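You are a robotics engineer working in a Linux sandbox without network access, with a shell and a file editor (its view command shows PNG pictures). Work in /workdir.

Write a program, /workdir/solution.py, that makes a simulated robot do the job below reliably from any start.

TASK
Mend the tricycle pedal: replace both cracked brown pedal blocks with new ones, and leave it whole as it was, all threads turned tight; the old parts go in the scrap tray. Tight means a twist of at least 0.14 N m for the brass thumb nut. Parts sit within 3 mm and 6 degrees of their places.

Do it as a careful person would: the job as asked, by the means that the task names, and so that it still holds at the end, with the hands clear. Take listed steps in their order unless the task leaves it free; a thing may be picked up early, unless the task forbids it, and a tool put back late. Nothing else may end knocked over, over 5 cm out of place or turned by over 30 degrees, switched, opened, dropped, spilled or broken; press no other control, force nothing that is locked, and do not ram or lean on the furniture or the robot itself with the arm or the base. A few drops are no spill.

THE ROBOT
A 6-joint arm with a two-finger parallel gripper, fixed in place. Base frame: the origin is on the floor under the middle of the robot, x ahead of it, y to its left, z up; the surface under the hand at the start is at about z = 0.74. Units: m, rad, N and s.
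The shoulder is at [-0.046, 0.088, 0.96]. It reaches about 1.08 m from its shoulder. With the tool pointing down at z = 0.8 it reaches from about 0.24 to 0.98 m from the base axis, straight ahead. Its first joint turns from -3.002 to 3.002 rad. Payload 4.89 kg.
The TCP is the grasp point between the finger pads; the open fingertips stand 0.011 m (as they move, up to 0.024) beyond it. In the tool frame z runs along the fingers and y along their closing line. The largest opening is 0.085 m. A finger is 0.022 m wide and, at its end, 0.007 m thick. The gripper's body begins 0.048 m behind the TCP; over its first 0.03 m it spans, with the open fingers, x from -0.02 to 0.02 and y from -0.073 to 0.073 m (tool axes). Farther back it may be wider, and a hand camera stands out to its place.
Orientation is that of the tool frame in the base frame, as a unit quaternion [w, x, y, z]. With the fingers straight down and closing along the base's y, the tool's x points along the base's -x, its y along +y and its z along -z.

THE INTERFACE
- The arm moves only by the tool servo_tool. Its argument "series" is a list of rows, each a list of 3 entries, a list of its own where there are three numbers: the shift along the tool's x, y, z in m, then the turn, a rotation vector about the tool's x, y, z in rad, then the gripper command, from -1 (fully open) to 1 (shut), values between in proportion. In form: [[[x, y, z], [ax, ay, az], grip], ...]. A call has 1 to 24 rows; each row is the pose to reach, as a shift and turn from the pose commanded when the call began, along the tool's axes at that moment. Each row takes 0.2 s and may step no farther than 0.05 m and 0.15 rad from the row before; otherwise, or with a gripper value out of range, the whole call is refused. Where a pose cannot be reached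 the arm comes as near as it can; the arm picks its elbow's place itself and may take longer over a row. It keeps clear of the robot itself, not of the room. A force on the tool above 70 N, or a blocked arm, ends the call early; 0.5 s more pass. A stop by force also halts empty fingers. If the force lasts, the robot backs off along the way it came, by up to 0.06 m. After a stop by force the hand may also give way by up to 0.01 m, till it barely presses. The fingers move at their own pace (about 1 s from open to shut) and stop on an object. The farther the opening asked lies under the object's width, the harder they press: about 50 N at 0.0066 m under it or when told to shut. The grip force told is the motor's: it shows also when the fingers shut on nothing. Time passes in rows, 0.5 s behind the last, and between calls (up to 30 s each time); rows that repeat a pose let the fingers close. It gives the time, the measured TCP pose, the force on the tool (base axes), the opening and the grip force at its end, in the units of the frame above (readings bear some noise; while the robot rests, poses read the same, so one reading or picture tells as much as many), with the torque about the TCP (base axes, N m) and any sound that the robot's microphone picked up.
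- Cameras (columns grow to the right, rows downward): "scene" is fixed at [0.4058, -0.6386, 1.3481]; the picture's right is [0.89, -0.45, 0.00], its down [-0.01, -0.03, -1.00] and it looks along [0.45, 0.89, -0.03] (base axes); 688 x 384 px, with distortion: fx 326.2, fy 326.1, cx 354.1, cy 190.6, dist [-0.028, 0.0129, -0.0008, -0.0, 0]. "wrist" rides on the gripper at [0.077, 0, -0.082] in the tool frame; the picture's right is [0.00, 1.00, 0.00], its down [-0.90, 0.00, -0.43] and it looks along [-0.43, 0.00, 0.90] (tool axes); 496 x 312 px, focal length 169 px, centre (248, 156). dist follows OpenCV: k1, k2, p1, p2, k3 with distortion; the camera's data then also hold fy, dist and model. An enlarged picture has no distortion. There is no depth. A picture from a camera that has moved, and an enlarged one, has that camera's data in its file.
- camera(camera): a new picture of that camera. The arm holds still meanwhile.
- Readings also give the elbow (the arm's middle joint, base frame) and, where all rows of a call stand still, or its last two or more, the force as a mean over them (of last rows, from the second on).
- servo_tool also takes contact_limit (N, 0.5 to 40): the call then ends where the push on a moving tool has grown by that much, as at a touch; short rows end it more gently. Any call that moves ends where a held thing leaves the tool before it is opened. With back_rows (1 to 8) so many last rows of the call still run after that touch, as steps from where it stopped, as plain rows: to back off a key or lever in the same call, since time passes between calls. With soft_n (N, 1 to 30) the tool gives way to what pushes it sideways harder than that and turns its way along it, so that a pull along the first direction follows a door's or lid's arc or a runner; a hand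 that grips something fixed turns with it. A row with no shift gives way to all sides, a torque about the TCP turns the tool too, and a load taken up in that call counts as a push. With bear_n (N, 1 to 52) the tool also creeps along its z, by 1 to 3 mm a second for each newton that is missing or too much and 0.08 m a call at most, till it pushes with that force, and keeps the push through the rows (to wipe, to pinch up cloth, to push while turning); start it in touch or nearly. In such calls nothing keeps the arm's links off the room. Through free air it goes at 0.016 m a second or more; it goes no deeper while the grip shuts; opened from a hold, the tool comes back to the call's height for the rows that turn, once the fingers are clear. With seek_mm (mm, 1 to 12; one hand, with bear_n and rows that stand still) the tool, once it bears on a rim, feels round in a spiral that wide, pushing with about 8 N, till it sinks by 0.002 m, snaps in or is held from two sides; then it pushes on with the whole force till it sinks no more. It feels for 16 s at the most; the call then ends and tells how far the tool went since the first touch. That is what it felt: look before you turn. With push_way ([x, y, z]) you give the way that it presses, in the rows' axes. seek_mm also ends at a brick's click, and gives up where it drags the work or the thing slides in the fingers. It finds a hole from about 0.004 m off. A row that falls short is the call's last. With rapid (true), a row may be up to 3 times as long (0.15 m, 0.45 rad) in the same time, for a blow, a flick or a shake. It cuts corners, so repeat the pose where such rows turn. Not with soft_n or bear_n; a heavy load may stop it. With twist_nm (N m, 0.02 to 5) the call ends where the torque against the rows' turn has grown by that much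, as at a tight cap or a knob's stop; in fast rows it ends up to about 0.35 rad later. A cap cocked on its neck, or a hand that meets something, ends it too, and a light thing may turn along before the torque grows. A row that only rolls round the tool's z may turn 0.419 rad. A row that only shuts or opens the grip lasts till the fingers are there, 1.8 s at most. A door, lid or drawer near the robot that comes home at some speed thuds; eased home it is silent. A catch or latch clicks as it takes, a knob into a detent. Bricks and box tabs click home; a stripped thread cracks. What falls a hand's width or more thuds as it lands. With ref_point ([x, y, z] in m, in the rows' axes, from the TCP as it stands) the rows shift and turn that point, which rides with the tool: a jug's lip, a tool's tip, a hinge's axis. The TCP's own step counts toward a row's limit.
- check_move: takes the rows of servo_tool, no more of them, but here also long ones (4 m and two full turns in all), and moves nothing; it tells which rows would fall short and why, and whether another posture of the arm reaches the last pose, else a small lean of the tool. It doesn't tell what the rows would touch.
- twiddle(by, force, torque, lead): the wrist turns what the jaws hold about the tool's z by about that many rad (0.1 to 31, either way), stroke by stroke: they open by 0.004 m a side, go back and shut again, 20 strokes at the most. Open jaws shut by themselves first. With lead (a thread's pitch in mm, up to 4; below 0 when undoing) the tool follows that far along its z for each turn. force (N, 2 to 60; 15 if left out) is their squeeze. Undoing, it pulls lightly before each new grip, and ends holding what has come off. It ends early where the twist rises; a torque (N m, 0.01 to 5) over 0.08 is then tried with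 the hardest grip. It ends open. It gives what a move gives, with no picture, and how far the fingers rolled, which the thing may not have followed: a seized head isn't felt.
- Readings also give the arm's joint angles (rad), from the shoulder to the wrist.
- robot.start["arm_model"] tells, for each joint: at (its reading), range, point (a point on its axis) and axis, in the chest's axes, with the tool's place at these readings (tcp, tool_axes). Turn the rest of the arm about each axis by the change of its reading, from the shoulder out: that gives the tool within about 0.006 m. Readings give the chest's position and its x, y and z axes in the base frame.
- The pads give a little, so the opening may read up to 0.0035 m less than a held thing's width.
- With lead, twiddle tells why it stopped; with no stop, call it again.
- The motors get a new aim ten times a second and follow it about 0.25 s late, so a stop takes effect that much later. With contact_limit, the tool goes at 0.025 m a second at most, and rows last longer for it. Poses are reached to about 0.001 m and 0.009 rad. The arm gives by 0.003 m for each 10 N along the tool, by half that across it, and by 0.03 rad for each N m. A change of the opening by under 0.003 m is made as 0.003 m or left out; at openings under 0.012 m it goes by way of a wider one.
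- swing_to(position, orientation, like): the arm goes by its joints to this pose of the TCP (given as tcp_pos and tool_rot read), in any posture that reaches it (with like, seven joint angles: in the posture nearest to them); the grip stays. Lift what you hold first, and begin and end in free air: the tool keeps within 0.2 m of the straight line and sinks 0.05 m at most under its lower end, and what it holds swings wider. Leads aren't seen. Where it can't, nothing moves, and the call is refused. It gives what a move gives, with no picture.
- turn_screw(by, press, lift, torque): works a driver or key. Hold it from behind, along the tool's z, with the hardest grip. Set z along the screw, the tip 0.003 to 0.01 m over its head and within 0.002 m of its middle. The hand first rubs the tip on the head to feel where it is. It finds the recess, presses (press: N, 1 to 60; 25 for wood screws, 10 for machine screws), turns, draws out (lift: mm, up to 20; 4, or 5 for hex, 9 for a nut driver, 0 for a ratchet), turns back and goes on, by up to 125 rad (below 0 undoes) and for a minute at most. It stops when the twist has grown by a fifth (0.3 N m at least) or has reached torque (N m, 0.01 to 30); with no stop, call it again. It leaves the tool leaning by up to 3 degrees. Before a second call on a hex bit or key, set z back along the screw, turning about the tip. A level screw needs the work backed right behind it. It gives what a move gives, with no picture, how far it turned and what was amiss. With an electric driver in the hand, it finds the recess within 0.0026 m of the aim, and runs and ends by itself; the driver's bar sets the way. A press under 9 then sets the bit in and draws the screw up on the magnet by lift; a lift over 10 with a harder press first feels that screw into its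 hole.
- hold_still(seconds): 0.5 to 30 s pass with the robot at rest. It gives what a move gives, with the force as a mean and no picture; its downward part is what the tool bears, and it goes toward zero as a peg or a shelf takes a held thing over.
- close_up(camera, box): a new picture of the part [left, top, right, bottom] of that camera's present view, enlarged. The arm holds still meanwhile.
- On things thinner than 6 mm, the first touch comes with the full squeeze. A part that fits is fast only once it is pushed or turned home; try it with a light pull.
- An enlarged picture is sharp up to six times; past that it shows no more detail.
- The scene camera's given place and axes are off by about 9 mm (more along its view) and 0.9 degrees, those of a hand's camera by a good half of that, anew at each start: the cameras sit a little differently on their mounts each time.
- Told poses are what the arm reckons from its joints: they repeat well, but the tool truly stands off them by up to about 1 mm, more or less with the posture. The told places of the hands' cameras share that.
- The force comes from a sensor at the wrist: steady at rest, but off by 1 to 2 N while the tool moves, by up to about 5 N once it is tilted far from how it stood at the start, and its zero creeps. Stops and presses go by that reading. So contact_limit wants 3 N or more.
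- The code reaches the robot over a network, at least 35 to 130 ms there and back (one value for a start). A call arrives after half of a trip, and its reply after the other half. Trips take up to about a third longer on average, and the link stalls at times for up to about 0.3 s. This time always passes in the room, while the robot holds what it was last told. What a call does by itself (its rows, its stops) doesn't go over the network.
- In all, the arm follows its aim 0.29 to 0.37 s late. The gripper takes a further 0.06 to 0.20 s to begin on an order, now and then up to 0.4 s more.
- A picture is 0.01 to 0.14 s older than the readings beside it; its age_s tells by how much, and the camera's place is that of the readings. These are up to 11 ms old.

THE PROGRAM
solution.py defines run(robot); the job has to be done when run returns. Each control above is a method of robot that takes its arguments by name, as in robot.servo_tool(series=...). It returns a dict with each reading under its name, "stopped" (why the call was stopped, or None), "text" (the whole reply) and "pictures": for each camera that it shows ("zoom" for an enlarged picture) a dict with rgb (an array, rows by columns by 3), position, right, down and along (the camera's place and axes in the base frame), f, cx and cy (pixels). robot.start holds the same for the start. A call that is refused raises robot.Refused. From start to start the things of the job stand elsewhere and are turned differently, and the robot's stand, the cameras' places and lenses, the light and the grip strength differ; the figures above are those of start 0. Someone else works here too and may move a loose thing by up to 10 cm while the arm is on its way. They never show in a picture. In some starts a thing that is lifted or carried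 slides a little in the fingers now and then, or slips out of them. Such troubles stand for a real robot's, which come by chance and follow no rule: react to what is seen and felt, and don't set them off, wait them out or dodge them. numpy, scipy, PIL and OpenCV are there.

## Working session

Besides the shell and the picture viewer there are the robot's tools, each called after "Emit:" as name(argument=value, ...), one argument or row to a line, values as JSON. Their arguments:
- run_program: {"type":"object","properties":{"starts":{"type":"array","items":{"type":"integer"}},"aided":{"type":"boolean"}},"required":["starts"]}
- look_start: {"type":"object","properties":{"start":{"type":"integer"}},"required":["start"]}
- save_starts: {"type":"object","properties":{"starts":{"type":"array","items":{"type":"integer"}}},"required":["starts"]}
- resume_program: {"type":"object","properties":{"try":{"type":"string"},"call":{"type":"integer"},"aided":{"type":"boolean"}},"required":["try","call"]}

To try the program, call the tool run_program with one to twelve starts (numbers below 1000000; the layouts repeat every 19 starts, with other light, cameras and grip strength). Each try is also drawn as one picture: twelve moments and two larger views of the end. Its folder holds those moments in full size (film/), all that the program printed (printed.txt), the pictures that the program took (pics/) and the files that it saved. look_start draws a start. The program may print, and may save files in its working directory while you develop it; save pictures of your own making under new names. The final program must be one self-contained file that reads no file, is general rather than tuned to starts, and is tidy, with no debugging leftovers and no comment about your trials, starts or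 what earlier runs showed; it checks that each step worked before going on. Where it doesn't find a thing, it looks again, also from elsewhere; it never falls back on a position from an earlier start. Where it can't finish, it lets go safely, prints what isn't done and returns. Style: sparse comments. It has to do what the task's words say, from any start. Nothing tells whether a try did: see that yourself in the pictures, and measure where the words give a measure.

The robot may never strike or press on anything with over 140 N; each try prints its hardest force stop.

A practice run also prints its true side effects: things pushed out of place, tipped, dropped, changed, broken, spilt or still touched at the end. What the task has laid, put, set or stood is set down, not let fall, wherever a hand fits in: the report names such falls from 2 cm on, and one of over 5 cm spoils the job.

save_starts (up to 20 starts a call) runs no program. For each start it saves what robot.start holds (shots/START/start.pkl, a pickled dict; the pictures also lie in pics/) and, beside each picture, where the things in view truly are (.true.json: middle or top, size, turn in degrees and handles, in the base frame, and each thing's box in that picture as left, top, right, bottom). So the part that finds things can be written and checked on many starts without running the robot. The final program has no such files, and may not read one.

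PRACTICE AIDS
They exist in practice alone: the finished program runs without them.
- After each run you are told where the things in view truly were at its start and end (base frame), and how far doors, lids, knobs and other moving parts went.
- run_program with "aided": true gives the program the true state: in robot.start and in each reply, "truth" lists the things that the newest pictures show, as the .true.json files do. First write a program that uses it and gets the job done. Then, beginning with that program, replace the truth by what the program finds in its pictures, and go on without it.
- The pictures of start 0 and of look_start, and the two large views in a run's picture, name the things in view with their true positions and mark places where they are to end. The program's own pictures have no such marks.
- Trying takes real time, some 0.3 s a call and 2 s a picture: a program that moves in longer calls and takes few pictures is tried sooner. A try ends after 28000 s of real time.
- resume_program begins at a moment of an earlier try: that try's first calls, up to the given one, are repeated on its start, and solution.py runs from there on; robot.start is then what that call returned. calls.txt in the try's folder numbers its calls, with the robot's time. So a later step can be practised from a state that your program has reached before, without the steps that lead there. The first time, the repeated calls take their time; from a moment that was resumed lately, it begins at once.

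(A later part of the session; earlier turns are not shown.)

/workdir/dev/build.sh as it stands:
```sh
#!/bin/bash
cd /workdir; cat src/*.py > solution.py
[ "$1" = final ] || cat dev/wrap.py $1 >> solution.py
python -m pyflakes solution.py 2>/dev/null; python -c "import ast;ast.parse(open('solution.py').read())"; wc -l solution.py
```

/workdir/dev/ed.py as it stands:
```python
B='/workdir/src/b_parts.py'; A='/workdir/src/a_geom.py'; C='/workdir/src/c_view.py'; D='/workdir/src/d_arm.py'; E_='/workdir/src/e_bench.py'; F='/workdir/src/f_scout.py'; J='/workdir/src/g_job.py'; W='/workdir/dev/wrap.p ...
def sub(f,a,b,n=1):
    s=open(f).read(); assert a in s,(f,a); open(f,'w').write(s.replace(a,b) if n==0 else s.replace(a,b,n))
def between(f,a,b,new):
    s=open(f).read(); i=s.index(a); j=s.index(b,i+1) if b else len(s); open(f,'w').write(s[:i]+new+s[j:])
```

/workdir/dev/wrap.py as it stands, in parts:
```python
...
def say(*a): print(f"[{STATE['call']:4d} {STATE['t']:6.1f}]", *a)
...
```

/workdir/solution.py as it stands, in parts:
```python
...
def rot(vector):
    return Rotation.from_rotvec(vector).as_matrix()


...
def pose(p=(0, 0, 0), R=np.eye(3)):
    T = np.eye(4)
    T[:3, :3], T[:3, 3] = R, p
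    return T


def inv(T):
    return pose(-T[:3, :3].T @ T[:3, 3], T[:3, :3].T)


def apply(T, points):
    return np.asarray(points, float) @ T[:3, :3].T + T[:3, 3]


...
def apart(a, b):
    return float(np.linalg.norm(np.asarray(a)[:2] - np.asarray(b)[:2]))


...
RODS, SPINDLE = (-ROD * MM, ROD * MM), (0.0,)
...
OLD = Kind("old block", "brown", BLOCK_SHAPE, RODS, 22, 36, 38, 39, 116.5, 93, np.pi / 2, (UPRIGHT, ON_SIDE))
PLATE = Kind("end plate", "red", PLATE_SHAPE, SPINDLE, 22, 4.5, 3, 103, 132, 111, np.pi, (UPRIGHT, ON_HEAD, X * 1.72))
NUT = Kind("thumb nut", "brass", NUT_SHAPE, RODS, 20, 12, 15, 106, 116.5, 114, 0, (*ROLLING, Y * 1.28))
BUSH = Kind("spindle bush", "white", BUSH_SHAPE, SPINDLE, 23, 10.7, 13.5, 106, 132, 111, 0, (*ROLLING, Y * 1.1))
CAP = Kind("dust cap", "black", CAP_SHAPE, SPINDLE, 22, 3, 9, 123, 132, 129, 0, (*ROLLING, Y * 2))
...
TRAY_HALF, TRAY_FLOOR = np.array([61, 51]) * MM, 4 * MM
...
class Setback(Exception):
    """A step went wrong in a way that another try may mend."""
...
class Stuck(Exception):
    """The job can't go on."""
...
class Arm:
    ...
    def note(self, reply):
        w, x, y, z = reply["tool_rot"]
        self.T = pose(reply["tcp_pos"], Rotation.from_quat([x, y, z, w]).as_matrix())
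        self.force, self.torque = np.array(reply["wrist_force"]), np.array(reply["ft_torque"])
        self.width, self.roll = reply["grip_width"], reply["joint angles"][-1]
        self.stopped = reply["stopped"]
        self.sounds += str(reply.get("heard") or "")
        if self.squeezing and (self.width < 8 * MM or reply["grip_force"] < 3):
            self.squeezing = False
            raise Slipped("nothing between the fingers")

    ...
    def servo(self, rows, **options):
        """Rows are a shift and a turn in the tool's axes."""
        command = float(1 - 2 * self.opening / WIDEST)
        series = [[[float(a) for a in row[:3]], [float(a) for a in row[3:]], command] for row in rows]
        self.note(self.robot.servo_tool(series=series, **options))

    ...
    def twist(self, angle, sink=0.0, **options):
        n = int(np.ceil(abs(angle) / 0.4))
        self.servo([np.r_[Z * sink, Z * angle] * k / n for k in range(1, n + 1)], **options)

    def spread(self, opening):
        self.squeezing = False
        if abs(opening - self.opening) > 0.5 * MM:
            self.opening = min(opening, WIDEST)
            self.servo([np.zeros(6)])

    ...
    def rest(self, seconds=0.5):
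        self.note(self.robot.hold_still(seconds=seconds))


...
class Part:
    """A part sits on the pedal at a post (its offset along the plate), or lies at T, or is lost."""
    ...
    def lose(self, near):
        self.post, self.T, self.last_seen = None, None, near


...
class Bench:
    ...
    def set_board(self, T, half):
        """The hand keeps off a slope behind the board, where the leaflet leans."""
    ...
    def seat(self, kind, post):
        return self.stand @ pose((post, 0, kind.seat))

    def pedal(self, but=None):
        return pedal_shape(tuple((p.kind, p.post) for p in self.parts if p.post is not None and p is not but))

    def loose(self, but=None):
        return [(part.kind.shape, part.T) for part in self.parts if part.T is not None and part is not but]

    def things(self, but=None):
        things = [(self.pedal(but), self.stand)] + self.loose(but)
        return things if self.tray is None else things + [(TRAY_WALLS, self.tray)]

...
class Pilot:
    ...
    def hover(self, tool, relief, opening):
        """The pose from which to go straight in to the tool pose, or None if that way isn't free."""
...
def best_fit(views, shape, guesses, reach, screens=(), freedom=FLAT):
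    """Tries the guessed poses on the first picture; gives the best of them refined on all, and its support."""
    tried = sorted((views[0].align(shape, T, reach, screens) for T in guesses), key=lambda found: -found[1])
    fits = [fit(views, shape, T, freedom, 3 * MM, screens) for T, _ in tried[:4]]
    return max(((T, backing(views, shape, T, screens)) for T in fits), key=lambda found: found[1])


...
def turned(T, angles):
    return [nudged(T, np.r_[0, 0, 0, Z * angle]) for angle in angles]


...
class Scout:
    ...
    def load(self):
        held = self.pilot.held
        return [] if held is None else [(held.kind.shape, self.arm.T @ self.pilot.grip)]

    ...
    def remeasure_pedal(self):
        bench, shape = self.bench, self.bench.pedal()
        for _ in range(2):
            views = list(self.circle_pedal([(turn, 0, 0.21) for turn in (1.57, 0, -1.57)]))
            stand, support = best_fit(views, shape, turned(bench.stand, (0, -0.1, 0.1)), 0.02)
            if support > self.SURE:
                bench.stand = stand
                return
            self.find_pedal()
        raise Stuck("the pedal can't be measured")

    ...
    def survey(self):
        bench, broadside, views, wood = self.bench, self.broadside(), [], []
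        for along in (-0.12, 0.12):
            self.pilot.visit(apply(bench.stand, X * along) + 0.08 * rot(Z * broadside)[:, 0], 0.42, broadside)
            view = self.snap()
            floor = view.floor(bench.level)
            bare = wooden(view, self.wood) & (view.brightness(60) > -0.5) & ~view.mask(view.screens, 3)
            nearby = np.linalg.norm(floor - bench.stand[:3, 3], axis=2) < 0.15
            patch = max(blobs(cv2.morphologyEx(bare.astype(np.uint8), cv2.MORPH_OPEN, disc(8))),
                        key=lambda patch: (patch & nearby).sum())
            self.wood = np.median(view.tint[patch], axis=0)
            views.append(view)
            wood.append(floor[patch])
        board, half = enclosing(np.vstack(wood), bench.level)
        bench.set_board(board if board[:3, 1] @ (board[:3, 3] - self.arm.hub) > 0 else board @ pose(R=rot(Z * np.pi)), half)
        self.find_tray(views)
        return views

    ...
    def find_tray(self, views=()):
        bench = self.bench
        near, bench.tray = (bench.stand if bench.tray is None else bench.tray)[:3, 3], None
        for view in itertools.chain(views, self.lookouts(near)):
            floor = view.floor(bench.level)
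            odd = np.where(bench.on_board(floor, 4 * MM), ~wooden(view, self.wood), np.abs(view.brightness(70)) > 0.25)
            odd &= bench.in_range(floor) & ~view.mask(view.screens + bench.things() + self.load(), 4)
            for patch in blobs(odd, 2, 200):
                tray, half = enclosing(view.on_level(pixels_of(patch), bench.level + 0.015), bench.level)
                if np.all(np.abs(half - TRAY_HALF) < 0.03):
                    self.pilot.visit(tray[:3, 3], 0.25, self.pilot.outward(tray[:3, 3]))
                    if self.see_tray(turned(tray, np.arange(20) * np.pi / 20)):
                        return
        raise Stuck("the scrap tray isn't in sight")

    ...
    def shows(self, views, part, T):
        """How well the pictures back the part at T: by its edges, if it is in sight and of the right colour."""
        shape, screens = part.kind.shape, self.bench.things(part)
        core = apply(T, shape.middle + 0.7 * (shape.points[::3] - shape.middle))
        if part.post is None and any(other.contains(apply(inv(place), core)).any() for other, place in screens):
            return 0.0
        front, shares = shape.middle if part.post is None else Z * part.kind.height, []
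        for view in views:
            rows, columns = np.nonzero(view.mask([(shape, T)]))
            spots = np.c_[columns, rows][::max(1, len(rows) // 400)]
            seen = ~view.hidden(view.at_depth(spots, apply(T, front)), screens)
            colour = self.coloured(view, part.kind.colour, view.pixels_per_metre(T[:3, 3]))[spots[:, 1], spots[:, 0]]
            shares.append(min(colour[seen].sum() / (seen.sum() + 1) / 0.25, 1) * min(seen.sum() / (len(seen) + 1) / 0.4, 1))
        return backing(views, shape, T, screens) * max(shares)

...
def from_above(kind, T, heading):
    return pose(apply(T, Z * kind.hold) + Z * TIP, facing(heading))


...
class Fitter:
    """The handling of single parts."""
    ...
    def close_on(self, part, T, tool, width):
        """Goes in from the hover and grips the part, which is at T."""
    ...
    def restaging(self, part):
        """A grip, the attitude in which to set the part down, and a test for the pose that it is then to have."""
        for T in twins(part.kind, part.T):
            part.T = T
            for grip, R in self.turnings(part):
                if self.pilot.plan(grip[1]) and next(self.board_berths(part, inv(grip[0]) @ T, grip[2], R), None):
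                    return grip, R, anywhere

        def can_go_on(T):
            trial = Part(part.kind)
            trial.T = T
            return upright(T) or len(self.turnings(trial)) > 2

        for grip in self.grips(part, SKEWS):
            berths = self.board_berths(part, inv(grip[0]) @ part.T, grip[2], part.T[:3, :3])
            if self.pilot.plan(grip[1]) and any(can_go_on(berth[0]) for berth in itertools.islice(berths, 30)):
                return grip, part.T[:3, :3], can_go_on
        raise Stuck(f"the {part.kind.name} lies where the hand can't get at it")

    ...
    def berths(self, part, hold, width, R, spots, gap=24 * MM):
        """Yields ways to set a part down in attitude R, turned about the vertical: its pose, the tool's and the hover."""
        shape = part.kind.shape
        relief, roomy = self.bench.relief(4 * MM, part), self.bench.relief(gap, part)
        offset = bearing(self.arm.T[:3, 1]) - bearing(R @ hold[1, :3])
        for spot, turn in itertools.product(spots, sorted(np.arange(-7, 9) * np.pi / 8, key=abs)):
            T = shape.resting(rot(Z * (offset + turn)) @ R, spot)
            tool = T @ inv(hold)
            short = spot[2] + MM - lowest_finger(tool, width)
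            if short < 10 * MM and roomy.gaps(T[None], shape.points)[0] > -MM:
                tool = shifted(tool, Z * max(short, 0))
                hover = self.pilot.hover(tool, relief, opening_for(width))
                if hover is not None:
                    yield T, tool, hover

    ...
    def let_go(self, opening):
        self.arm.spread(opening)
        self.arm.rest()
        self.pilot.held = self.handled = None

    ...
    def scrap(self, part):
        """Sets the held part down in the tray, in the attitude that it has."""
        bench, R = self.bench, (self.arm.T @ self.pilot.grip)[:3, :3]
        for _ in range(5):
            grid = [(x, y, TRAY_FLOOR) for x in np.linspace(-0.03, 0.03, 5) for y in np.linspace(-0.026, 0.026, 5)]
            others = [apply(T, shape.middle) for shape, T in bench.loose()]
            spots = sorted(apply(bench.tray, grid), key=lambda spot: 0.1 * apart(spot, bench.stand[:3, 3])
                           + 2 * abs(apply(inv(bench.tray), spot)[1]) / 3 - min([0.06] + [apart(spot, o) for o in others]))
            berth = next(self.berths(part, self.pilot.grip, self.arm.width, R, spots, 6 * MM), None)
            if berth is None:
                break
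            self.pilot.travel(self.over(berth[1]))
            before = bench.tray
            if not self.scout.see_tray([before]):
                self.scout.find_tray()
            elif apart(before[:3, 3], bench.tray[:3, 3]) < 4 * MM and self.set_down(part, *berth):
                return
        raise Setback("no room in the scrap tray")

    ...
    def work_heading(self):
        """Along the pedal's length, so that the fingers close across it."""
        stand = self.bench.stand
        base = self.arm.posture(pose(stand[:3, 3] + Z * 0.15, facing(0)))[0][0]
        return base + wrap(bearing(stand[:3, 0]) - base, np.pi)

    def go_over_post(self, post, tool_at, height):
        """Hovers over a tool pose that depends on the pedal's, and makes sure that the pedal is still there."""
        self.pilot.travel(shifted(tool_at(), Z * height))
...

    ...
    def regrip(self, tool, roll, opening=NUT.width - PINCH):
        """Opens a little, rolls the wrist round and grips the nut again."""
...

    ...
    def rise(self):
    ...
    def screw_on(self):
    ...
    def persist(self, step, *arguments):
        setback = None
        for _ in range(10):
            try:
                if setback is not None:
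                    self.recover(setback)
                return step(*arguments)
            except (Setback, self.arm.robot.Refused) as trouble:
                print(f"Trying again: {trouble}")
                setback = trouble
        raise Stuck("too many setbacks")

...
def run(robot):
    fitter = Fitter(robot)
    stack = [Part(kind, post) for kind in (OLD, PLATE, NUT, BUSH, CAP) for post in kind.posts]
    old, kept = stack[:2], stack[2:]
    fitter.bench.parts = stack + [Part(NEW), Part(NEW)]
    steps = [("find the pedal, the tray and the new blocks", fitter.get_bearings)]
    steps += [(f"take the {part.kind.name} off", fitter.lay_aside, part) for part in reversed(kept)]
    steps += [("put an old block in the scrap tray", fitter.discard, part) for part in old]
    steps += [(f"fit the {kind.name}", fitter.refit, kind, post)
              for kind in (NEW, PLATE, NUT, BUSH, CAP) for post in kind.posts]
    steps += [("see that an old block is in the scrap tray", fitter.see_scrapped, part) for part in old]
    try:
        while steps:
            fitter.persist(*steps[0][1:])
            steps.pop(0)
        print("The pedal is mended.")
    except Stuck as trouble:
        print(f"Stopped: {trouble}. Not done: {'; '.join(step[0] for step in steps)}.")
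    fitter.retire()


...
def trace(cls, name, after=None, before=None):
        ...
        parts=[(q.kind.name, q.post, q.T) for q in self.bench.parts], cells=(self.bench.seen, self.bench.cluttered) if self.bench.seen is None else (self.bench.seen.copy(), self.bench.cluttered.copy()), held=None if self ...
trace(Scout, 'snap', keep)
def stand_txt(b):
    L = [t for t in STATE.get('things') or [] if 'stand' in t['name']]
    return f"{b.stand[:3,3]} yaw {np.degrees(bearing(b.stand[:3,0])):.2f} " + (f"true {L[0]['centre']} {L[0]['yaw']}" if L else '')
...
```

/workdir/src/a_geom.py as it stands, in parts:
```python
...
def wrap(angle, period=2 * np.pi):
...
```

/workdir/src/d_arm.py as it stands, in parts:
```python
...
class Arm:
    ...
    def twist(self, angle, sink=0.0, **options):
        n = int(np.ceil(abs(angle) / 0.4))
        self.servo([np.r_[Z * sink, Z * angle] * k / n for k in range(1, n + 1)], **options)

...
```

```bash
cd /workdir/dev && cat > p17.py <<'E'
from ed import *
sub(J,'''        raise Stuck(f"the {part.kind.name} lies where the hand can't get at it")''',
'''        part.lose(apply(part.T, part.kind.shape.middle))
        raise Setback(f"the {part.kind.name} lies where the hand can't get at it")''')
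sub(J,'''        raise Stuck("too many setbacks")''','''        raise Stuck(str(setback))''')
sub(F,'''        near, bench.tray = (bench.stand if bench.tray is None else bench.tray)[:3, 3], None
''','''        near = (bench.stand if bench.tray is None else bench.tray)[:3, 3]
        known = [(bench.pedal(), bench.stand)] + bench.loose()
''')
sub(F,'''view.screens + bench.things() + self.load(), 4)''','''view.screens + known + self.load(), 4)''')
sub(F,'''            stand, support = best_fit(views, shape, turned(bench.stand, (0, -0.1, 0.1)), 0.02)
            if support > self.SURE:
                bench.stand = stand
                return
''','''            if views:
                stand, support = best_fit(views, shape, turned(bench.stand, (0, -0.1, 0.1)), 0.02)
                if support > self.SURE:
                    bench.stand = stand
                    return
''')
sub(J,'''    except Stuck as trouble:
        print(f"Stopped''','''    except Exception as trouble:  # whatever ends the job, the hand has to be freed
        print(f"Stopped''')
E
python p17.py; cd ..; cat > dev/e18.py <<'E'

def _run(robot):
    f = Fitter(robot); arm = f.arm
    cap, bush, plate = Part(CAP, 0.0), Part(BUSH, 0.0), Part(PLATE, 0.0)
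    nuts, old = [Part(NUT, post) for post in RODS], [Part(OLD, post) for post in RODS]
    f.bench.parts = [*old, plate, *nuts, bush, cap]
    f.persist(f.get_bearings); f.persist(f.lay_aside, cap); f.persist(f.lay_aside, bush)
    for nut in nuts:
        arm.spread(0.032)
        tool = f.go_over_post(nut.post, lambda: from_above(NUT, f.bench.seat(NUT, nut.post), f.work_heading()), 0.04)
        f.close_on(nut, f.bench.seat(NUT, nut.post), tool, NUT.width)
        def yaw():
            T = robot.camera(camera='wrist')['truth']
            return min((t for t in T if 'nut' in t['name']), key=lambda t: apart(t['centre'], tool[:3, 3]))['yaw']
        def undo(tag):
            f.regrip(tool, 1.0, 0.0); arm.rest(2); y0, t0 = yaw(), arm.torque[2]; out = []
            for nm in (0.08, 0.11, 0.14, 0.17, 0.2, 0.23, 0.26):
                f.regrip(tool, 1.0, 0.0); arm.rest(2)
                arm.servo([np.r_[0, 0, 0, -Z * 0.01 * k] for k in range(1, 25)], twist_nm=nm)
                out.append((nm, bool(arm.stopped), round(1 - arm.roll, 2), round(float(arm.torque[2]), 2), round(yaw() - y0)))
                if not arm.stopped: break
            print(tag, out)
        undo('found')
        for k in range(2):
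            arm.twist(-2.0)
            f.screw_on(); undo('mine')
        f.screw_on(); f.let_go(0.026); f.rise()
E
dev/build.sh dev/e18.py; sed -i 's/\[-700:\]/[-1500:]/' solution.py
```

```text
1928 solution.py
```

Emit:
run_program(
  starts=[2,41],
  aided=true,
)

```text
start 2: the program ran to its end; ended at 712 s after 488 calls; force stops 0; side effects: none; picture: runs/034_start2/film.png
truly, at the start (base frame, m): new white pedal block middle [0.016, 0.924, 0.781], turned -43.0 degrees; new white pedal block middle [0.022, 0.828, 0.781], turned -53.0 degrees; red end plate middle [0.152, 0.718, 0.858], turned -45.0 degrees; nylon spindle bush middle [0.152, 0.718, 0.863], turned -45.0 degrees; brass thumb nut middle [0.129, 0.74, 0.865], turned -45.0 degrees; brass thumb nut middle [0.175, 0.695, 0.865], turned -45.0 degrees; black dust cap middle [0.152, 0.718, 0.88], turned -45.0 degrees; cracked brown pedal block middle [0.129, 0.74, 0.82], turned -45.0 degrees; cracked brown pedal block middle [0.175, 0.695, 0.82], turned -45.0 degrees; scrap tray top [0.35, 0.626, 0.753], turned -45.0 degrees; pedal stand middle [0.152, 0.718, 0.815], turned -45.0 degrees
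truly, at the end (base frame, m): new white pedal block middle [0.017, 0.924, 0.781], turned -43.0 degrees; new white pedal block middle [0.022, 0.828, 0.781], turned -53.0 degrees; red end plate middle [0.152, 0.718, 0.858], turned -45.0 degrees; nylon spindle bush middle [0.251, 0.731, 0.757], turned 0.0 degrees; brass thumb nut middle [0.13, 0.74, 0.865], turned -62.0 degrees; brass thumb nut middle [0.175, 0.695, 0.865], turned -73.0 degrees; black dust cap middle [0.208, 0.773, 0.757], turned 45.0 degrees; cracked brown pedal block middle [0.13, 0.74, 0.82], turned -45.0 degrees; cracked brown pedal block middle [0.175, 0.695, 0.82], turned -45.0 degrees; scrap tray top [0.35, 0.626, 0.753], turned -45.0 degrees; pedal stand middle [0.152, 0.718, 0.815], turned -45.0 degrees; pedal board middle [0.198, 0.764, 0.749], turned -45.0 degrees; scrap tray middle [0.35, 0.626, 0.763], turned -45.0 degrees; pedal leaflet middle [0.382, 0.947, 0.873], turned -45.0 degrees
 False, 0.24, -0.05, 14)]
mine [(0.08, True, 0.01, 0.11, 1), (0.11, True, 0.01, 0.09, 1), (0.14, True, 0.01, 0.14, 1), (0.17, True, 0.01, 0.17, 1), (0.2, False, 0.24, -0.07, 14)]
mine [(0.08, True, 0.01, 0.25, 0), (0.11, True, 0.01, 0.21, 0), (0.14, True, 0.04, 0.1, 0), (0.17, True, 0.22, 0.16, 5), (0.2, True, 0.01, 0.18, 5), (0.23, False, 0.24, -
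found [(0.08, True, 0.03, 0.09, 1), (0.11, False, 0.24, -0.02, 15)]
mine [(0.08, True, 0.0, 0.09, 0), (0.11, True, 0.01, 0.11, 1), (0.14, True, 0.0, 0.12, 1), (0.17, True, 0.0, 0.17, 2), (0.2, False, 0.24, -0.06, 16)]
  ~~~~~~~~^^^^^^^^^^^^^^^^
  File "solution.py", line 1850, in g
    r = f(self, *a, **k)
  File "solution.py", line 1594, in regrip
    arm.twist(roll - arm.roll)
    ~~~~~~~~~^^^^^^^^^^^^^^^^^
  File "solution.py", line 625, in twist
    self.servo([np.r_[Z * sink, Z * angle] * k / n for k in range(1, n + 1)], **options)
    ~~~~~~~~~~^^^^^^^^^^^^^^^^^^^^^^^^^^^^^^^^^^^^^^^^^^^^^^^^^^^^^^^^^^^^^^^^^^^^^^^^^^
  File "solution.py", line 587, in servo
    self.note(self.robot.servo_tool(series=series, **options))
              ~~~~~~~~~~~~~~~~~~~~~^^^^^^^^^^^^^^^^^^^^^^^^^^
  File "solution.py", line 1827, in call
    r = getattr(s._r, name)(**kw)
    return self._answer()
           ~~~~~~~~~~~~^^
Refused: the rows must be a list of 1 to 24 entries
[ 487  712.2] cpu 13 pictures 27

start 41: the program ran to its end; ended at 755 s after 513 calls; force stops 0; side effects: none; picture: runs/034_start41/film.png
truly, at the start (base frame, m): new white pedal block middle [0.149, 0.753, 0.781], turned 18.0 degrees; new white pedal block middle [0.124, 0.962, 0.751], turned -44.0 degrees; red end plate middle [0.329, 0.682, 0.858], turned -45.0 degrees; nylon spindle bush middle [0.329, 0.682, 0.863], turned -45.0 degrees; brass thumb nut middle [0.306, 0.705, 0.865], turned -45.0 degrees; brass thumb nut middle [0.351, 0.66, 0.865], turned -45.0 degrees; black dust cap middle [0.329, 0.682, 0.88], turned -45.0 degrees; cracked brown pedal block middle [0.306, 0.705, 0.82], turned -45.0 degrees; cracked brown pedal block middle [0.351, 0.66, 0.82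], turned -45.0 degrees; scrap tray top [0.527, 0.59, 0.753], turned -45.0 degrees; pedal stand middle [0.329, 0.682, 0.815], turned -45.0 degrees
truly, at the end (base frame, m): new white pedal block middle [0.149, 0.754, 0.781], turned 18.0 degrees; new white pedal block middle [0.124, 0.962, 0.751], turned -44.0 degrees; red end plate middle [0.328, 0.684, 0.858], turned -45.0 degrees; nylon spindle bush middle [0.425, 0.698, 0.757], turned 0.0 degrees; brass thumb nut middle [0.306, 0.706, 0.865], turned -101.0 degrees; brass thumb nut middle [0.351, 0.661, 0.865], turned -62.0 degrees; black dust cap middle [0.383, 0.742, 0.757], turned 45.0 degrees; cracked brown pedal block middle [0.306, 0.706, 0.82], turned -45.0 degrees; cracked brown pedal block middle [0.351, 0.661, 0.82], turned -45.0 degrees; scrap tray top [0.527, 0.591, 0.753], turned -45.0 degrees; pedal stand middle [0.328, 0.684, 0.815], turned -45.0 degrees; pedal board middle [0.375, 0.729, 0.749], turned -45.0 degrees; scrap tray middle [0.527, 0.591, 0.763], turned -45.0 degrees; pedal leaflet middle [0.558, 0.912, 0.873], turned -45.0 degrees
found [(0.08, False, 0.24, -0.02, 14)]
mine [(0.08, True, 0.02, 0.12, 1), (0.11, True, 0.01, 0.14, 1), (0.14, False, 0.23, -0.03, 15)]
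mine [(0.08, True, 0.01, 0.18, 0), (0.11, True, 0.01, 0.12, 0), (0.14, True, 0.02, 0.11, 0), (0.17, True, 0.02, 0.12, 1), (0.2, True, 0.02, 0.11, 1), (0.23, True, 0.03, 0
found [(0.08, False, 0.24, -0.03, 14)]
mine [(0.08, True, 0.01, 0.12, 0), (0.11, True, 0.01, 0.15, 0), (0.14, True, 0.01, 0.11, 1), (0.17, True, 0.01, 0.22, 2), (0.2, False, 0.24, -0.02, 15)]
mine [(0.08, True, 0.0, 0.16, 0), (0.11, True, 0.0, 0.13, 0), (0.14, True, 0.01, 0.14, 0), (0.17, False, 0.25, 0.01, 7)]
[ 513  754.8] cpu 15 pictures 31
```

```bash
cd /workdir && grep -E " do |loose" runs/021_start1/trace.txt | sed -E 's/ +/ /g' | cut -c1-100 | head -60; echo; grep -E "found|mine|tighten" runs/034_start*/trace.txt | sed -E 's/ +/ /g; s/runs.034_//; s/.trace.txt//' | cut -c1-260
```

```text
[ 101 159.2] do 0.2 False 0.937 -0.07 0.0197 (-177.0, [-180.0])
[ 103 160.6] do 0.15 False 0.876 -0.04 0.0197 (-173.0, [-180.0])
[ 105 162.0] do 0.12 False 0.815 -0.04 0.0197 (-170.0, [-180.0])
[ 107 163.4] do 0.09 False 0.756 -0.04 0.0197 (-166.0, [-180.0])
[ 109 164.8] do 0.06 False 0.696 -0.03 0.0197 (-163.0, [-180.0])
[ 111 166.2] loose (-105.0, [-180.0])
[ 115 174.0] do 0.05 False 0.173 0.03 0.0197 (-133.0, [-180.0])
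[ 119 184.3] do 0.05 False 0.653 0.04 0.0197 (-159.0, [-180.0])
[ 123 189.0] do 0.05 True 0.761 0.01 0.0197 (-165.0, [-180.0])
[ 127 193.7] do 0.08 True 0.843 -0.04 0.0197 (-170.0, [-180.0])
[ 131 200.7] do 0.11 True 1.059 -0.08 0.0197 (178.0, [180.0])
[ 135 206.0] do 0.14 True 1.173 -0.06 0.0197 (174.0, [180.0])
[ 139 209.8] do 0.17 True 1.218 -0.1 0.0197 (172.0, [180.0])
[ 143 214.1] do 0.2 True 1.276 -0.07 0.0192 (170.0, [180.0])
[ 147 219.3] do 0.23 True 1.388 -0.18 0.0192 (165.0, [180.0])
[ 151 224.1] do 0.26 True 1.457 -0.18 0.0192 (162.0, [180.0])
[ 155 228.3] do 0.3 True 1.504 -0.05 0.0192 (160.0, [180.0])
[ 180 264.2] do 0.2 False 0.853 -0.03 0.02 (-172.0, [180.0])
[ 182 265.6] do 0.15 False 0.698 -0.04 0.02 (-163.0, [-180.0])
[ 184 267.0] do 0.12 False 0.552 0.0 0.02 (-154.0, [-180.0])
[ 186 268.4] do 0.09 False 0.4 0.0 0.02 (-145.0, [-180.0])
[ 188 269.9] do 0.06 False 0.257 -0.02 0.02 (-137.0, [-180.0])
[ 190 271.3] loose (-80.0, [-180.0])
[ 194 279.5] do 0.05 False 0.452 0.02 0.02 (-148.0, [-180.0])
[ 198 284.5] do 0.05 True 0.731 -0.05 0.02 (-164.0, [-180.0])
[ 202 288.2] do 0.08 True 0.833 -0.05 0.02 (-170.0, [-180.0])
[ 206 293.1] do 0.11 True 1.035 -0.09 0.02 (178.0, [-180.0])
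[ 210 296.8] do 0.14 True 1.133 -0.13 0.02 (173.0, [-180.0])
[ 214 300.3] do 0.17 True 1.183 -0.13 0.02 (170.0, [-180.0])
[ 218 304.9] do 0.2 True 1.421 -0.16 0.0192 (167.0, [-180.0])
[ 222 308.6] do 0.23 True 1.506 -0.2 0.0192 (163.0, [-180.0])
[ 226 312.2] do 0.26 True 1.58 -0.21 0.0192 (159.0, [-180.0])
[ 230 315.6] do 0.3 True 1.62 -0.24 0.0192 (156.0, [-180.0])

start2:found [(0.08, True, 0.02, 0.11, 1), (0.11, False, 0.24, -0.05, 14)]
start2:[ 146 237.2] tighten True [(0.19, True, -0.59, -0.13), (0.22, True, -0.94, -0.16)] 0.8923
start2:mine [(0.08, True, 0.01, 0.11, 1), (0.11, True, 0.01, 0.09, 1), (0.14, True, 0.01, 0.14, 1), (0.17, True, 0.01, 0.17, 1), (0.2, False, 0.24, -0.07, 14)]
start2:[ 225 348.8] tighten True [(0.19, True, -0.64, -0.11), (0.22, True, -0.72, -0.18)] 0.8925
start2:mine [(0.08, True, 0.01, 0.25, 0), (0.11, True, 0.01, 0.21, 0), (0.14, True, 0.04, 0.1, 0), (0.17, True, 0.22, 0.16, 5), (0.2, True, 0.01, 0.18, 5), (0.23, False, 0.24, -0.09, 9)]
start2:[ 313 472.1] tighten True [(0.19, True, -0.93, -0.1), (0.22, True, -0.88, -0.15)] 0.8918
start2:found [(0.08, True, 0.03, 0.09, 1), (0.11, False, 0.24, -0.02, 15)]
start2:[ 368 556.9] tighten True [(0.19, True, -0.62, -0.16), (0.22, True, -0.89, -0.12)] 0.8921
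start2:mine [(0.08, True, 0.0, 0.09, 0), (0.11, True, 0.01, 0.11, 1), (0.14, True, 0.0, 0.12, 1), (0.17, True, 0.0, 0.17, 2), (0.2, False, 0.24, -0.06, 16)]
start2:[ 447 665.0] tighten True [(0.19, True, -0.92, -0.13), (0.22, True, -0.87, -0.11)] 0.8925
start41:found [(0.08, False, 0.24, -0.02, 14)]
start41:[ 141 233.3] tighten True [(0.19, True, -0.87, -0.14), (0.22, True, -0.85, -0.08)] 0.8915
start41:mine [(0.08, True, 0.02, 0.12, 1), (0.11, True, 0.01, 0.14, 1), (0.14, False, 0.23, -0.03, 15)]
start41:[ 202 324.9] tighten True [(0.19, False, -0.28, 0.03), (0.19, True, 0.1, -0.05), (0.22, True, -0.98, -0.09)] 0.8923
start41:mine [(0.08, True, 0.01, 0.18, 0), (0.11, True, 0.01, 0.12, 0), (0.14, True, 0.02, 0.11, 0), (0.17, True, 0.02, 0.12, 1), (0.2, True, 0.02, 0.11, 1), (0.23, True, 0.03, 0.06, 1), (0.26, True, 0.05, 0.0, 2)]
start41:[ 300 444.7] tighten True [(0.19, True, -0.99, 0.05), (0.22, True, -0.95, -0.01)] 0.8912
start41:found [(0.08, False, 0.24, -0.03, 14)]
start41:[ 363 550.1] tighten True [(0.19, True, -0.94, -0.1), (0.22, True, -0.83, -0.06)] 0.8925
start41:mine [(0.08, True, 0.01, 0.12, 0), (0.11, True, 0.01, 0.15, 0), (0.14, True, 0.01, 0.11, 1), (0.17, True, 0.01, 0.22, 2), (0.2, False, 0.24, -0.02, 15)]
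start41:[ 442 659.4] tighten True [(0.19, True, -0.57, -0.15), (0.22, True, -0.79, -0.1)] 0.8912
start41:mine [(0.08, True, 0.0, 0.16, 0), (0.11, True, 0.0, 0.13, 0), (0.14, True, 0.01, 0.14, 0), (0.17, False, 0.25, 0.01, 7)]
start41:[ 510 751.5] tighten True [(0.19, True, -0.83, -0.07), (0.22, True, -0.81, -0.14)] 0.8916
```

```bash
cd /workdir && python - <<'E'
import sys; sys.path.insert(0,'dev')
from ed import *
sub(D,'''        n = int(np.ceil(abs(angle) / 0.4))
''','''        n = int(abs(angle) / 0.4) + 1
''')
E
cat > dev/e19.py <<'E'

def _run(robot):
    f = Fitter(robot); arm = f.arm
    cap, bush, plate = Part(CAP, 0.0), Part(BUSH, 0.0), Part(PLATE, 0.0)
    nuts, old = [Part(NUT, post) for post in RODS], [Part(OLD, post) for post in RODS]
    f.bench.parts = [*old, plate, *nuts, bush, cap]
    f.persist(f.get_bearings); f.persist(f.lay_aside, cap); f.persist(f.lay_aside, bush)
    rng = np.random.default_rng(1)
    for nut in nuts:
        arm.spread(0.032)
        tool = f.go_over_post(nut.post, lambda: from_above(NUT, f.bench.seat(NUT, nut.post), f.work_heading()), 0.04)
        zero = arm.torque[2]
        f.close_on(nut, f.bench.seat(NUT, nut.post), tool, NUT.width)
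        def yaw():
            T = robot.camera(camera='wrist')['truth']
            return min((t for t in T if 'nut' in t['name']), key=lambda t: apart(t['centre'], tool[:3, 3]))['yaw']
        y0 = yaw(); rec = []
        def past(): return round(np.degrees(wrap(np.radians(y0 - yaw()))))
        def wrench(twist):
            a = arm.torque[2]; arm.rest(2.0); b = arm.torque[2]; p = past(); r = arm.roll
            arm.servo([np.r_[0, 0, 0, Z * 0.03 * k] for k in range(1, 25)], twist_nm=twist)
            s = bool(arm.stopped)
            rec.append(f"{p}° [{a:.2f} {b:.2f}] {twist:.2f}{'S' if s else '-'} d{arm.roll - r:.2f} {arm.torque[2]:.2f}")
            return s
        f.wrench = wrench
        for k in range(7):
            f.regrip(tool, 1.0, 0.0); arm.twist(-rng.uniform(1.5, 3)); f.regrip(tool, rng.uniform(-2.7, 0))
            rec.clear(); f.screw_on(); say('CYC', round(zero, 2), ' | '.join(rec), '=>', past())
        f.let_go(0.026); f.rise()
E
dev/build.sh dev/e19.py
```

```text
1930 solution.py
```

Emit:
run_program(
  starts=[2,41,1],
  aided=true,
)

```text
start 2: the program ran to its end; ended at 849 s after 609 calls; force stops 0; side effects: none; picture: runs/035_start2/film.png
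truly, at the start (base frame, m): new white pedal block middle [0.016, 0.924, 0.781], turned -43.0 degrees; new white pedal block middle [0.022, 0.828, 0.781], turned -53.0 degrees; red end plate middle [0.152, 0.718, 0.858], turned -45.0 degrees; nylon spindle bush middle [0.152, 0.718, 0.863], turned -45.0 degrees; brass thumb nut middle [0.129, 0.74, 0.865], turned -45.0 degrees; brass thumb nut middle [0.175, 0.695, 0.865], turned -45.0 degrees; black dust cap middle [0.152, 0.718, 0.88], turned -45.0 degrees; cracked brown pedal block middle [0.129, 0.74, 0.82], turned -45.0 degrees; cracked brown pedal block middle [0.175, 0.695, 0.82], turned -45.0 degrees; scrap tray top [0.35, 0.626, 0.753], turned -45.0 degrees; pedal stand middle [0.152, 0.718, 0.815], turned -45.0 degrees
truly, at the end (base frame, m): new white pedal block middle [0.017, 0.924, 0.781], turned -43.0 degrees; new white pedal block middle [0.022, 0.828, 0.781], turned -53.0 degrees; red end plate middle [0.153, 0.718, 0.858], turned -45.0 degrees; nylon spindle bush middle [0.249, 0.732, 0.757], turned 0.0 degrees; brass thumb nut middle [0.13, 0.74, 0.865], turned -66.0 degrees; brass thumb nut middle [0.175, 0.695, 0.865], turned -63.0 degrees; black dust cap middle [0.207, 0.773, 0.757], turned 45.0 degrees; cracked brown pedal block middle [0.13, 0.74, 0.82], turned -45.0 degrees; cracked brown pedal block middle [0.175, 0.695, 0.82], turned -45.0 degrees; scrap tray top [0.35, 0.626, 0.753], turned -45.0 degrees; pedal stand middle [0.152, 0.718, 0.815], turned -45.0 degrees; pedal board middle [0.198, 0.764, 0.749], turned -45.0 degrees; scrap tray middle [0.35, 0.626, 0.763], turned -45.0 degrees; pedal leaflet middle [0.382, 0.947, 0.873], turned -45.0 degrees
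[ 609  849.4] cpu 12 pictures 27

start 41: the program ran to its end; ended at 861 s after 628 calls; force stops 0; side effects: none; picture: runs/035_start41/film.png
truly, at the start (base frame, m): new white pedal block middle [0.149, 0.753, 0.781], turned 18.0 degrees; new white pedal block middle [0.124, 0.962, 0.751], turned -44.0 degrees; red end plate middle [0.329, 0.682, 0.858], turned -45.0 degrees; nylon spindle bush middle [0.329, 0.682, 0.863], turned -45.0 degrees; brass thumb nut middle [0.306, 0.705, 0.865], turned -45.0 degrees; brass thumb nut middle [0.351, 0.66, 0.865], turned -45.0 degrees; black dust cap middle [0.329, 0.682, 0.88], turned -45.0 degrees; cracked brown pedal block middle [0.306, 0.705, 0.82], turned -45.0 degrees; cracked brown pedal block middle [0.351, 0.66, 0.82], turned -45.0 degrees; scrap tray top [0.527, 0.59, 0.753], turned -45.0 degrees; pedal stand middle [0.329, 0.682, 0.815], turned -45.0 degrees
truly, at the end (base frame, m): new white pedal block middle [0.15, 0.754, 0.781], turned 18.0 degrees; new white pedal block middle [0.124, 0.962, 0.751], turned -44.0 degrees; red end plate middle [0.33, 0.682, 0.858], turned -45.0 degrees; nylon spindle bush middle [0.425, 0.698, 0.757], turned 0.0 degrees; brass thumb nut middle [0.307, 0.705, 0.865], turned -65.0 degrees; brass thumb nut middle [0.352, 0.66, 0.865], turned -111.0 degrees; black dust cap middle [0.383, 0.741, 0.757], turned 45.0 degrees; cracked brown pedal block middle [0.307, 0.705, 0.82], turned -45.0 degrees; cracked brown pedal block middle [0.352, 0.66, 0.82], turned -45.0 degrees; scrap tray top [0.527, 0.591, 0.753], turned -45.0 degrees; pedal stand middle [0.33, 0.682, 0.815], turned -45.0 degrees; pedal board middle [0.375, 0.729, 0.749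], turned -45.0 degrees; scrap tray middle [0.527, 0.591, 0.763], turned -45.0 degrees; pedal leaflet middle [0.558, 0.912, 0.873], turned -45.0 degrees
[ 628  860.8] cpu 13 pictures 28

start 1: the program ran to its end; ended at 843 s after 618 calls; force stops 0; side effects: none; picture: runs/035_start1/film.png
truly, at the start (base frame, m): new white pedal block middle [0.578, -0.638, 0.781], turned -136.0 degrees; new white pedal block middle [0.625, -0.531, 0.781], turned -97.0 degrees; red end plate middle [0.45, -0.615, 0.858], turned -180.0 degrees; brass thumb nut middle [0.482, -0.615, 0.865], turned -180.0 degrees; brass thumb nut middle [0.418, -0.615, 0.865], turned -180.0 degrees; black dust cap middle [0.45, -0.615, 0.88], turned 180.0 degrees; cracked brown pedal block middle [0.482, -0.615, 0.82], turned 180.0 degrees; cracked brown pedal block middle [0.418, -0.615, 0.82], turned 180.0 degrees; scrap tray top [0.245, -0.69, 0.753], turned 180.0 degrees; yellow duster middle [-0.124, -0.668, 0.76], its own corners [[-0.093, -0.725, 0.741], [-0.17, -0.764, 0.741], [-0.098, -0.672, 0.787], [-0.05, -0.61, 0.741]], 21% lying open; scrap tray middle [0.245, -0.69, 0.763], turned 180.0 degrees
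truly, at the end (base frame, m): new white pedal block middle [0.578, -0.638, 0.781], turned -136.0 degrees; new white pedal block middle [0.625, -0.531, 0.781], turned -97.0 degrees; red end plate middle [0.45, -0.615, 0.858], turned 180.0 degrees; nylon spindle bush middle [0.391, -0.694, 0.757], turned -135.0 degrees; brass thumb nut middle [0.482, -0.615, 0.865], turned 166.0 degrees; brass thumb nut middle [0.418, -0.615, 0.865], turned 163.0 degrees; black dust cap middle [0.451, -0.694, 0.757], turned -90.0 degrees; pedal stand middle [0.45, -0.615, 0.815], turned 180.0 degrees; pedal board middle [0.45, -0.68, 0.749], turned 180.0 degrees; scrap tray middle [0.245, -0.69, 0.763], turned 180.0 degrees; pedal leaflet middle [0.45, -0.94, 0.873], turned 180.0 degrees
[ 618  843.1] cpu 13 pictures 28
```

```bash
cd /workdir && grep -hE "CYC|crack" runs/035_start*/trace.txt | sed -E 's/ +/ /g; s/^\[[^]]*\] CYC//' | cut -c1-200
```

```text
 -0.01 5° [0.01 0.00] 0.19S d0.23 -0.17 | 12° [-0.01 0.01] 0.22S d0.29 -0.10 => 15
 -0.01 0° [0.00 0.00] 0.19S d0.19 -0.11 | 10° [-0.01 0.00] 0.22S d0.25 -0.09 => 13
 -0.01 4° [-0.01 -0.02] 0.19S d0.19 -0.06 | 11° [0.00 0.00] 0.22S d0.27 -0.16 => 14
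 -0.01 3° [-0.02 -0.03] 0.19S d0.16 -0.14 | 9° [0.00 -0.01] 0.22S d0.27 -0.18 => 14
 -0.01 -1° [0.01 0.02] 0.19S d0.23 -0.16 | 12° [0.02 0.00] 0.22S d0.05 -0.18 => 13
 -0.01 11° [0.00 0.00] 0.19S d0.04 -0.17 | 12° [-0.02 -0.02] 0.22S d0.25 -0.15 => 13
 -0.01 -8° [0.03 0.04] 0.19S d0.43 -0.12 | 16° [0.01 0.01] 0.22S d0.05 -0.17 => 18
 -0.02 -11° [0.03 0.04] 0.19S d0.44 -0.12 | 15° [0.02 0.01] 0.22S d0.04 -0.16 => 18
 -0.02 -15° [0.01 0.01] 0.19S d0.48 -0.14 | 13° [-0.01 -0.01] 0.22S d0.05 -0.15 => 16
 -0.02 -12° [0.03 0.03] 0.19S d0.46 -0.11 | 14° [0.00 0.00] 0.22S d0.04 -0.17 => 17
 -0.02 -6° [-0.01 -0.01] 0.19S d0.32 -0.15 | 12° [-0.01 0.00] 0.22S d0.05 -0.17 => 15
 -0.02 2° [-0.01 -0.03] 0.19S d0.28 -0.08 | 11° [-0.03 -0.01] 0.22S d0.07 -0.14 => 15
 -0.02 -11° [-0.01 0.03] 0.19S d0.43 -0.13 | 14° [0.01 0.00] 0.22S d0.04 -0.16 => 17
 -0.02 1° [-0.04 -0.05] 0.19S d0.27 -0.13 | 10° [-0.01 0.00] 0.22S d0.07 -0.11 => 14
 0.02 -8° [0.01 0.01] 0.19S d0.33 -0.16 | 11° [0.02 0.03] 0.22S d0.08 -0.12 => 15
 0.02 17° [0.08 0.11] 0.19S d0.06 -0.09 | 21° [0.07 0.07] 0.22S d0.03 -0.17 => 23
 0.02 -3° [0.01 0.00] 0.19S d0.32 -0.16 | 12° [0.01 0.01] 0.22S d0.06 -0.15 => 15
 0.02 -12° [0.03 0.04] 0.19S d0.44 -0.08 | 13° [0.03 0.05] 0.22S d0.10 -0.13 => 19
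 0.02 -12° [0.05 0.05] 0.19S d0.49 -0.12 | 17° [0.05 0.06] 0.22S d0.06 -0.10 => 21
 0.02 -15° [0.02 0.03] 0.19S d0.46 -0.12 | 11° [0.01 0.01] 0.22S d0.07 -0.18 => 16
 0.02 -2° [0.00 -0.01] 0.19S d0.29 -0.15 | 11° [0.03 0.04] 0.22S d0.14 -0.20 => 18
 0.01 29° [0.02 0.02] 0.19S d0.24 -0.26 | 33° [0.00 0.00] 0.22S d0.04 -0.22 => 33
 0.01 13° [0.07 0.07] 0.19S d0.06 -0.11 | 17° [0.02 0.02] 0.22S d0.03 -0.21 => 19
 0.01 -7° [-0.01 -0.01] 0.19S d0.37 -0.16 | 11° [0.01 0.02] 0.22S d0.07 -0.08 => 15
 0.01 -7° [-0.03 -0.03] 0.19S d0.36 -0.16 | 10° [0.03 0.02] 0.22S d0.08 -0.12 => 15
 0.01 14° [0.03 0.04] 0.19S d0.09 -0.11 | 19° [-0.02 0.01] 0.22S d0.09 -0.14 => 23
 0.01 4° [0.01 0.01] 0.19S d0.13 -0.15 | 11° [0.04 0.03] 0.22S d0.08 -0.11 => 16
 0.01 -15° [0.03 0.02] 0.19S d0.49 -0.18 | 15° [0.03 0.04] 0.22S d0.11 -0.12 => 21
 0.01 1° [0.00 0.01] 0.19S d0.18 -0.12 | 11° [0.00 -0.01] 0.22S d0.19 -0.11 => 14
 0.01 5° [-0.01 -0.02] 0.19S d0.13 -0.10 | 11° [0.00 -0.01] 0.22S d0.20 -0.17 => 13
 0.01 -14° [0.01 0.01] 0.19S d0.44 -0.05 | 11° [0.00 0.00] 0.22S d0.17 -0.02 => 13
 0.01 -1° [0.02 0.03] 0.19S d0.23 -0.09 | 13° [0.01 0.00] 0.22S d0.19 -0.14 => 13
 0.01 -1° [0.02 0.03] 0.19S d0.26 -0.01 | 14° [0.02 0.00] 0.22S d0.21 -0.14 => 14
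 0.01 6° [-0.01 0.00] 0.19S d0.11 -0.11 | 10° [0.00 -0.01] 0.22S d0.19 -0.15 => 14
 0.01 14° [0.01 0.01] 0.19S d0.21 -0.10 | 15° [-0.01 -0.01] 0.22S d0.34 -0.17 => 21
 0.0 7° [0.01 0.01] 0.19S d0.09 -0.15 | 12° [0.01 0.00] 0.22S d0.14 -0.12 => 15
 0.0 -4° [0.02 0.02] 0.19S d0.30 -0.15 | 13° [0.00 0.00] 0.22S d0.12 -0.15 => 15
 0.0 -10° [0.00 0.00] 0.19S d0.38 -0.14 | 11° [0.01 -0.02] 0.22S d0.11 -0.17 => 14
 0.0 2° [0.04 0.05] 0.19S d0.23 -0.06 | 16° [0.00 -0.01] 0.22S d0.18 -0.15 => 17
 0.0 1° [0.02 0.04] 0.19- d0.71 0.02 | 42° [0.02 0.02] 0.19S d0.26 -0.08 | 57° [0.05 0.04] 0.22S d0.02 -0.15 => 58
 0.0 55° [0.05 0.05] 0.19S d0.56 -0.14 | 68° [-0.03 0.02] 0.22S d0.05 -0.18 => 69
 0.0 66° [0.03 -0.04] 0.19S d0.01 -0.15 | 66° [0.02 0.06] 0.22S d0.01 -0.17 => 66
```

```bash
cd /workdir && dev/build.sh final && awk 'length>120 {print FILENAME": "FNR": "length}' solution.py; python - <<'E'
import ast,re,collections
src=open('/workdir/solution.py').read(); t=ast.parse(src)
names=set()
for n in ast.walk(t):
    if isinstance(n,(ast.FunctionDef,ast.ClassDef)): names.add(n.name)
    if isinstance(n,ast.Name) and isinstance(n.ctx,ast.Store): names.add(n.id)
    if isinstance(n,ast.Attribute) and isinstance(n.ctx,ast.Store): names.add(n.attr)
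loads=collections.Counter([n.id for n in ast.walk(t) if isinstance(n,ast.Name) and isinstance(n.ctx,ast.Load)]+[n.attr for n in ast.walk(t) if isinstance(n,ast.Attribute) and isinstance(n.ctx,ast.Load)])
print([n for n in names if not loads[n]])
E
grep -n "#" solution.py | grep -v -- "-----" | cut -c1-170
```

```text
1815 solution.py
solution.py: 1068: 124
solution.py: 1155: 124
solution.py: 1468: 122
solution.py: 1544: 123
['torque', '__init__', '_', 'run']
164:        self.posts = posts  # where along the pedal such parts sit
165:        self.width = width * MM  # across the fingers
166:        self.hold = hold * MM  # where the fingertips end in a grip from above
167:        self.waist = waist * MM  # where a grip from any other side takes it
168:        self.seat = seat * MM  # its foot over the stand's, once in place
169:        self.post_top = post_top * MM  # the tip of the post that it goes over
170:        self.caught = caught * MM  # it is surely on that post once its foot is this low
171:        self.period = period  # of its turn about z; 0 if round
172:        self.rests = [rot(turn) for turn in rests]  # the ways in which it may lie
205:HUB_FLATS = np.pi / 5  # from one flat of the plate's hub to the next
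206:SEATED = 2.5 * MM  # a part counts as home within this of its seat
466:TIP = 23.8 * MM  # the fingertips beyond the TCP, at small openings
657:        self.proud = 0.0  # how far it stands over its seat
658:        self.fumbles = []  # tool poses in which it couldn't be taken up
705:        self.cells = self.seen = self.cluttered = None  # points all over the board
799:    SIGHT = unit(np.array([-0.4, 0, 1]))  # from the camera, past the fingertips
803:        self.held = self.grip = None  # the part in the hand, and its pose in the tool's frame
970:    # the pedal
1052:    # the board and the tray
1108:    # loose parts
1282:PLAY = 14 * MM  # how much wider than a part the fingers open to take it
1285:PINCH = 4 * MM  # how far under a part's width the fingers are told to go
1286:TOPPLING = 1.3  # let go at this tilt, the plate settles flat with its hub up
1287:STROKE = 2.78  # the last joint rolls between this and its negative
1288:TIGHT = 0.22  # N m
1309:    beyond = (3 if kind is CAP and T[2, 2] < -0.97 else 8) * MM  # a cap has to be laid on its side with no drop
1355:        self.handled = None  # the part that the fingers hold or are going for
1357:    # taking hold
1385:        core = min(width, kind.height if abs(grip[1, 2]) > 0.8 else kind.width)  # once it has settled in the fingers
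1461:    # setting down
1556:    # on the pedal
1703:    # whole steps
1763:            with contextlib.suppress(Missing):  # it is sought again when its turn comes
1771:            with contextlib.suppress(Missing):  # it is sought again at the end
1813:    except Exception as trouble:  # whatever ends the job, the hand has to be freed
```

```bash
cd /workdir/dev && cat > p18.py <<'E'
from ed import *
sub(D,'''        self.force, self.torque = np.array(reply["wrist_force"]), np.array(reply["ft_torque"])
''','''        self.force = np.array(reply["wrist_force"])
''')
sub(W,'''trace(Scout, 'snap', keep)
''','''trace(Scout, 'snap', keep)
trace(Arm, 'note', before=lambda s, r: setattr(s, 'torque', np.array(r['ft_torque'])))
''')
sub(F,'''        bench.set_board(board if board[:3, 1] @ (board[:3, 3] - self.arm.hub) > 0 else board @ pose(R=rot(Z * np.pi)), half)
''','''        if board[:3, 1] @ (board[:3, 3] - self.arm.hub) < 0:
            board = board @ pose(R=rot(Z * np.pi))
        bench.set_board(board, half)
''')
sub(F,'''            shares.append(min(colour[seen].sum() / (seen.sum() + 1) / 0.25, 1) * min(seen.sum() / (len(seen) + 1) / 0.4, 1))
''','''            coloured, in_sight = colour[seen].sum() / (seen.sum() + 1), seen.sum() / (len(seen) + 1)
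            shares.append(min(coloured / 0.25, 1) * min(in_sight / 0.4, 1))
''')
sub(J,'''"""Yields ways to set a part down in attitude R, turned about the vertical: its pose, the tool's and the hover."""''',
'''"""Yields ways to set a part down in attitude R, at any heading: its pose, the tool's and the hover."""''')
sub(J,'''        for _ in range(5):
            grid = [(x, y, TRAY_FLOOR) for x in np.linspace(-0.03, 0.03, 5) for y in np.linspace(-0.026, 0.026, 5)]
            others = [apply(T, shape.middle) for shape, T in bench.loose()]
            spots = sorted(apply(bench.tray, grid), key=lambda spot: 0.1 * apart(spot, bench.stand[:3, 3])
                           + 2 * abs(apply(inv(bench.tray), spot)[1]) / 3 - min([0.06] + [apart(spot, o) for o in others]))
''','''        grid = [(x, y, TRAY_FLOOR) for x in np.linspace(-0.03, 0.03, 5) for y in np.linspace(-0.026, 0.026, 5)]

        def drawback(spot):
            room = min([0.06] + [apart(spot, apply(T, shape.middle)) for shape, T in bench.loose()])
            return 0.1 * apart(spot, bench.stand[:3, 3]) + 2 * abs(apply(inv(bench.tray), spot)[1]) / 3 - room

        for _ in range(5):
            spots = sorted(apply(bench.tray, grid), key=drawback)
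''')
E
python p18.py; cd ..; dev/build.sh final; awk 'length>120 {print FILENAME": "FNR": "length}' solution.py; rm -rf src_bak_036; cp -r src src_bak_036
```

```text
1821 solution.py
```

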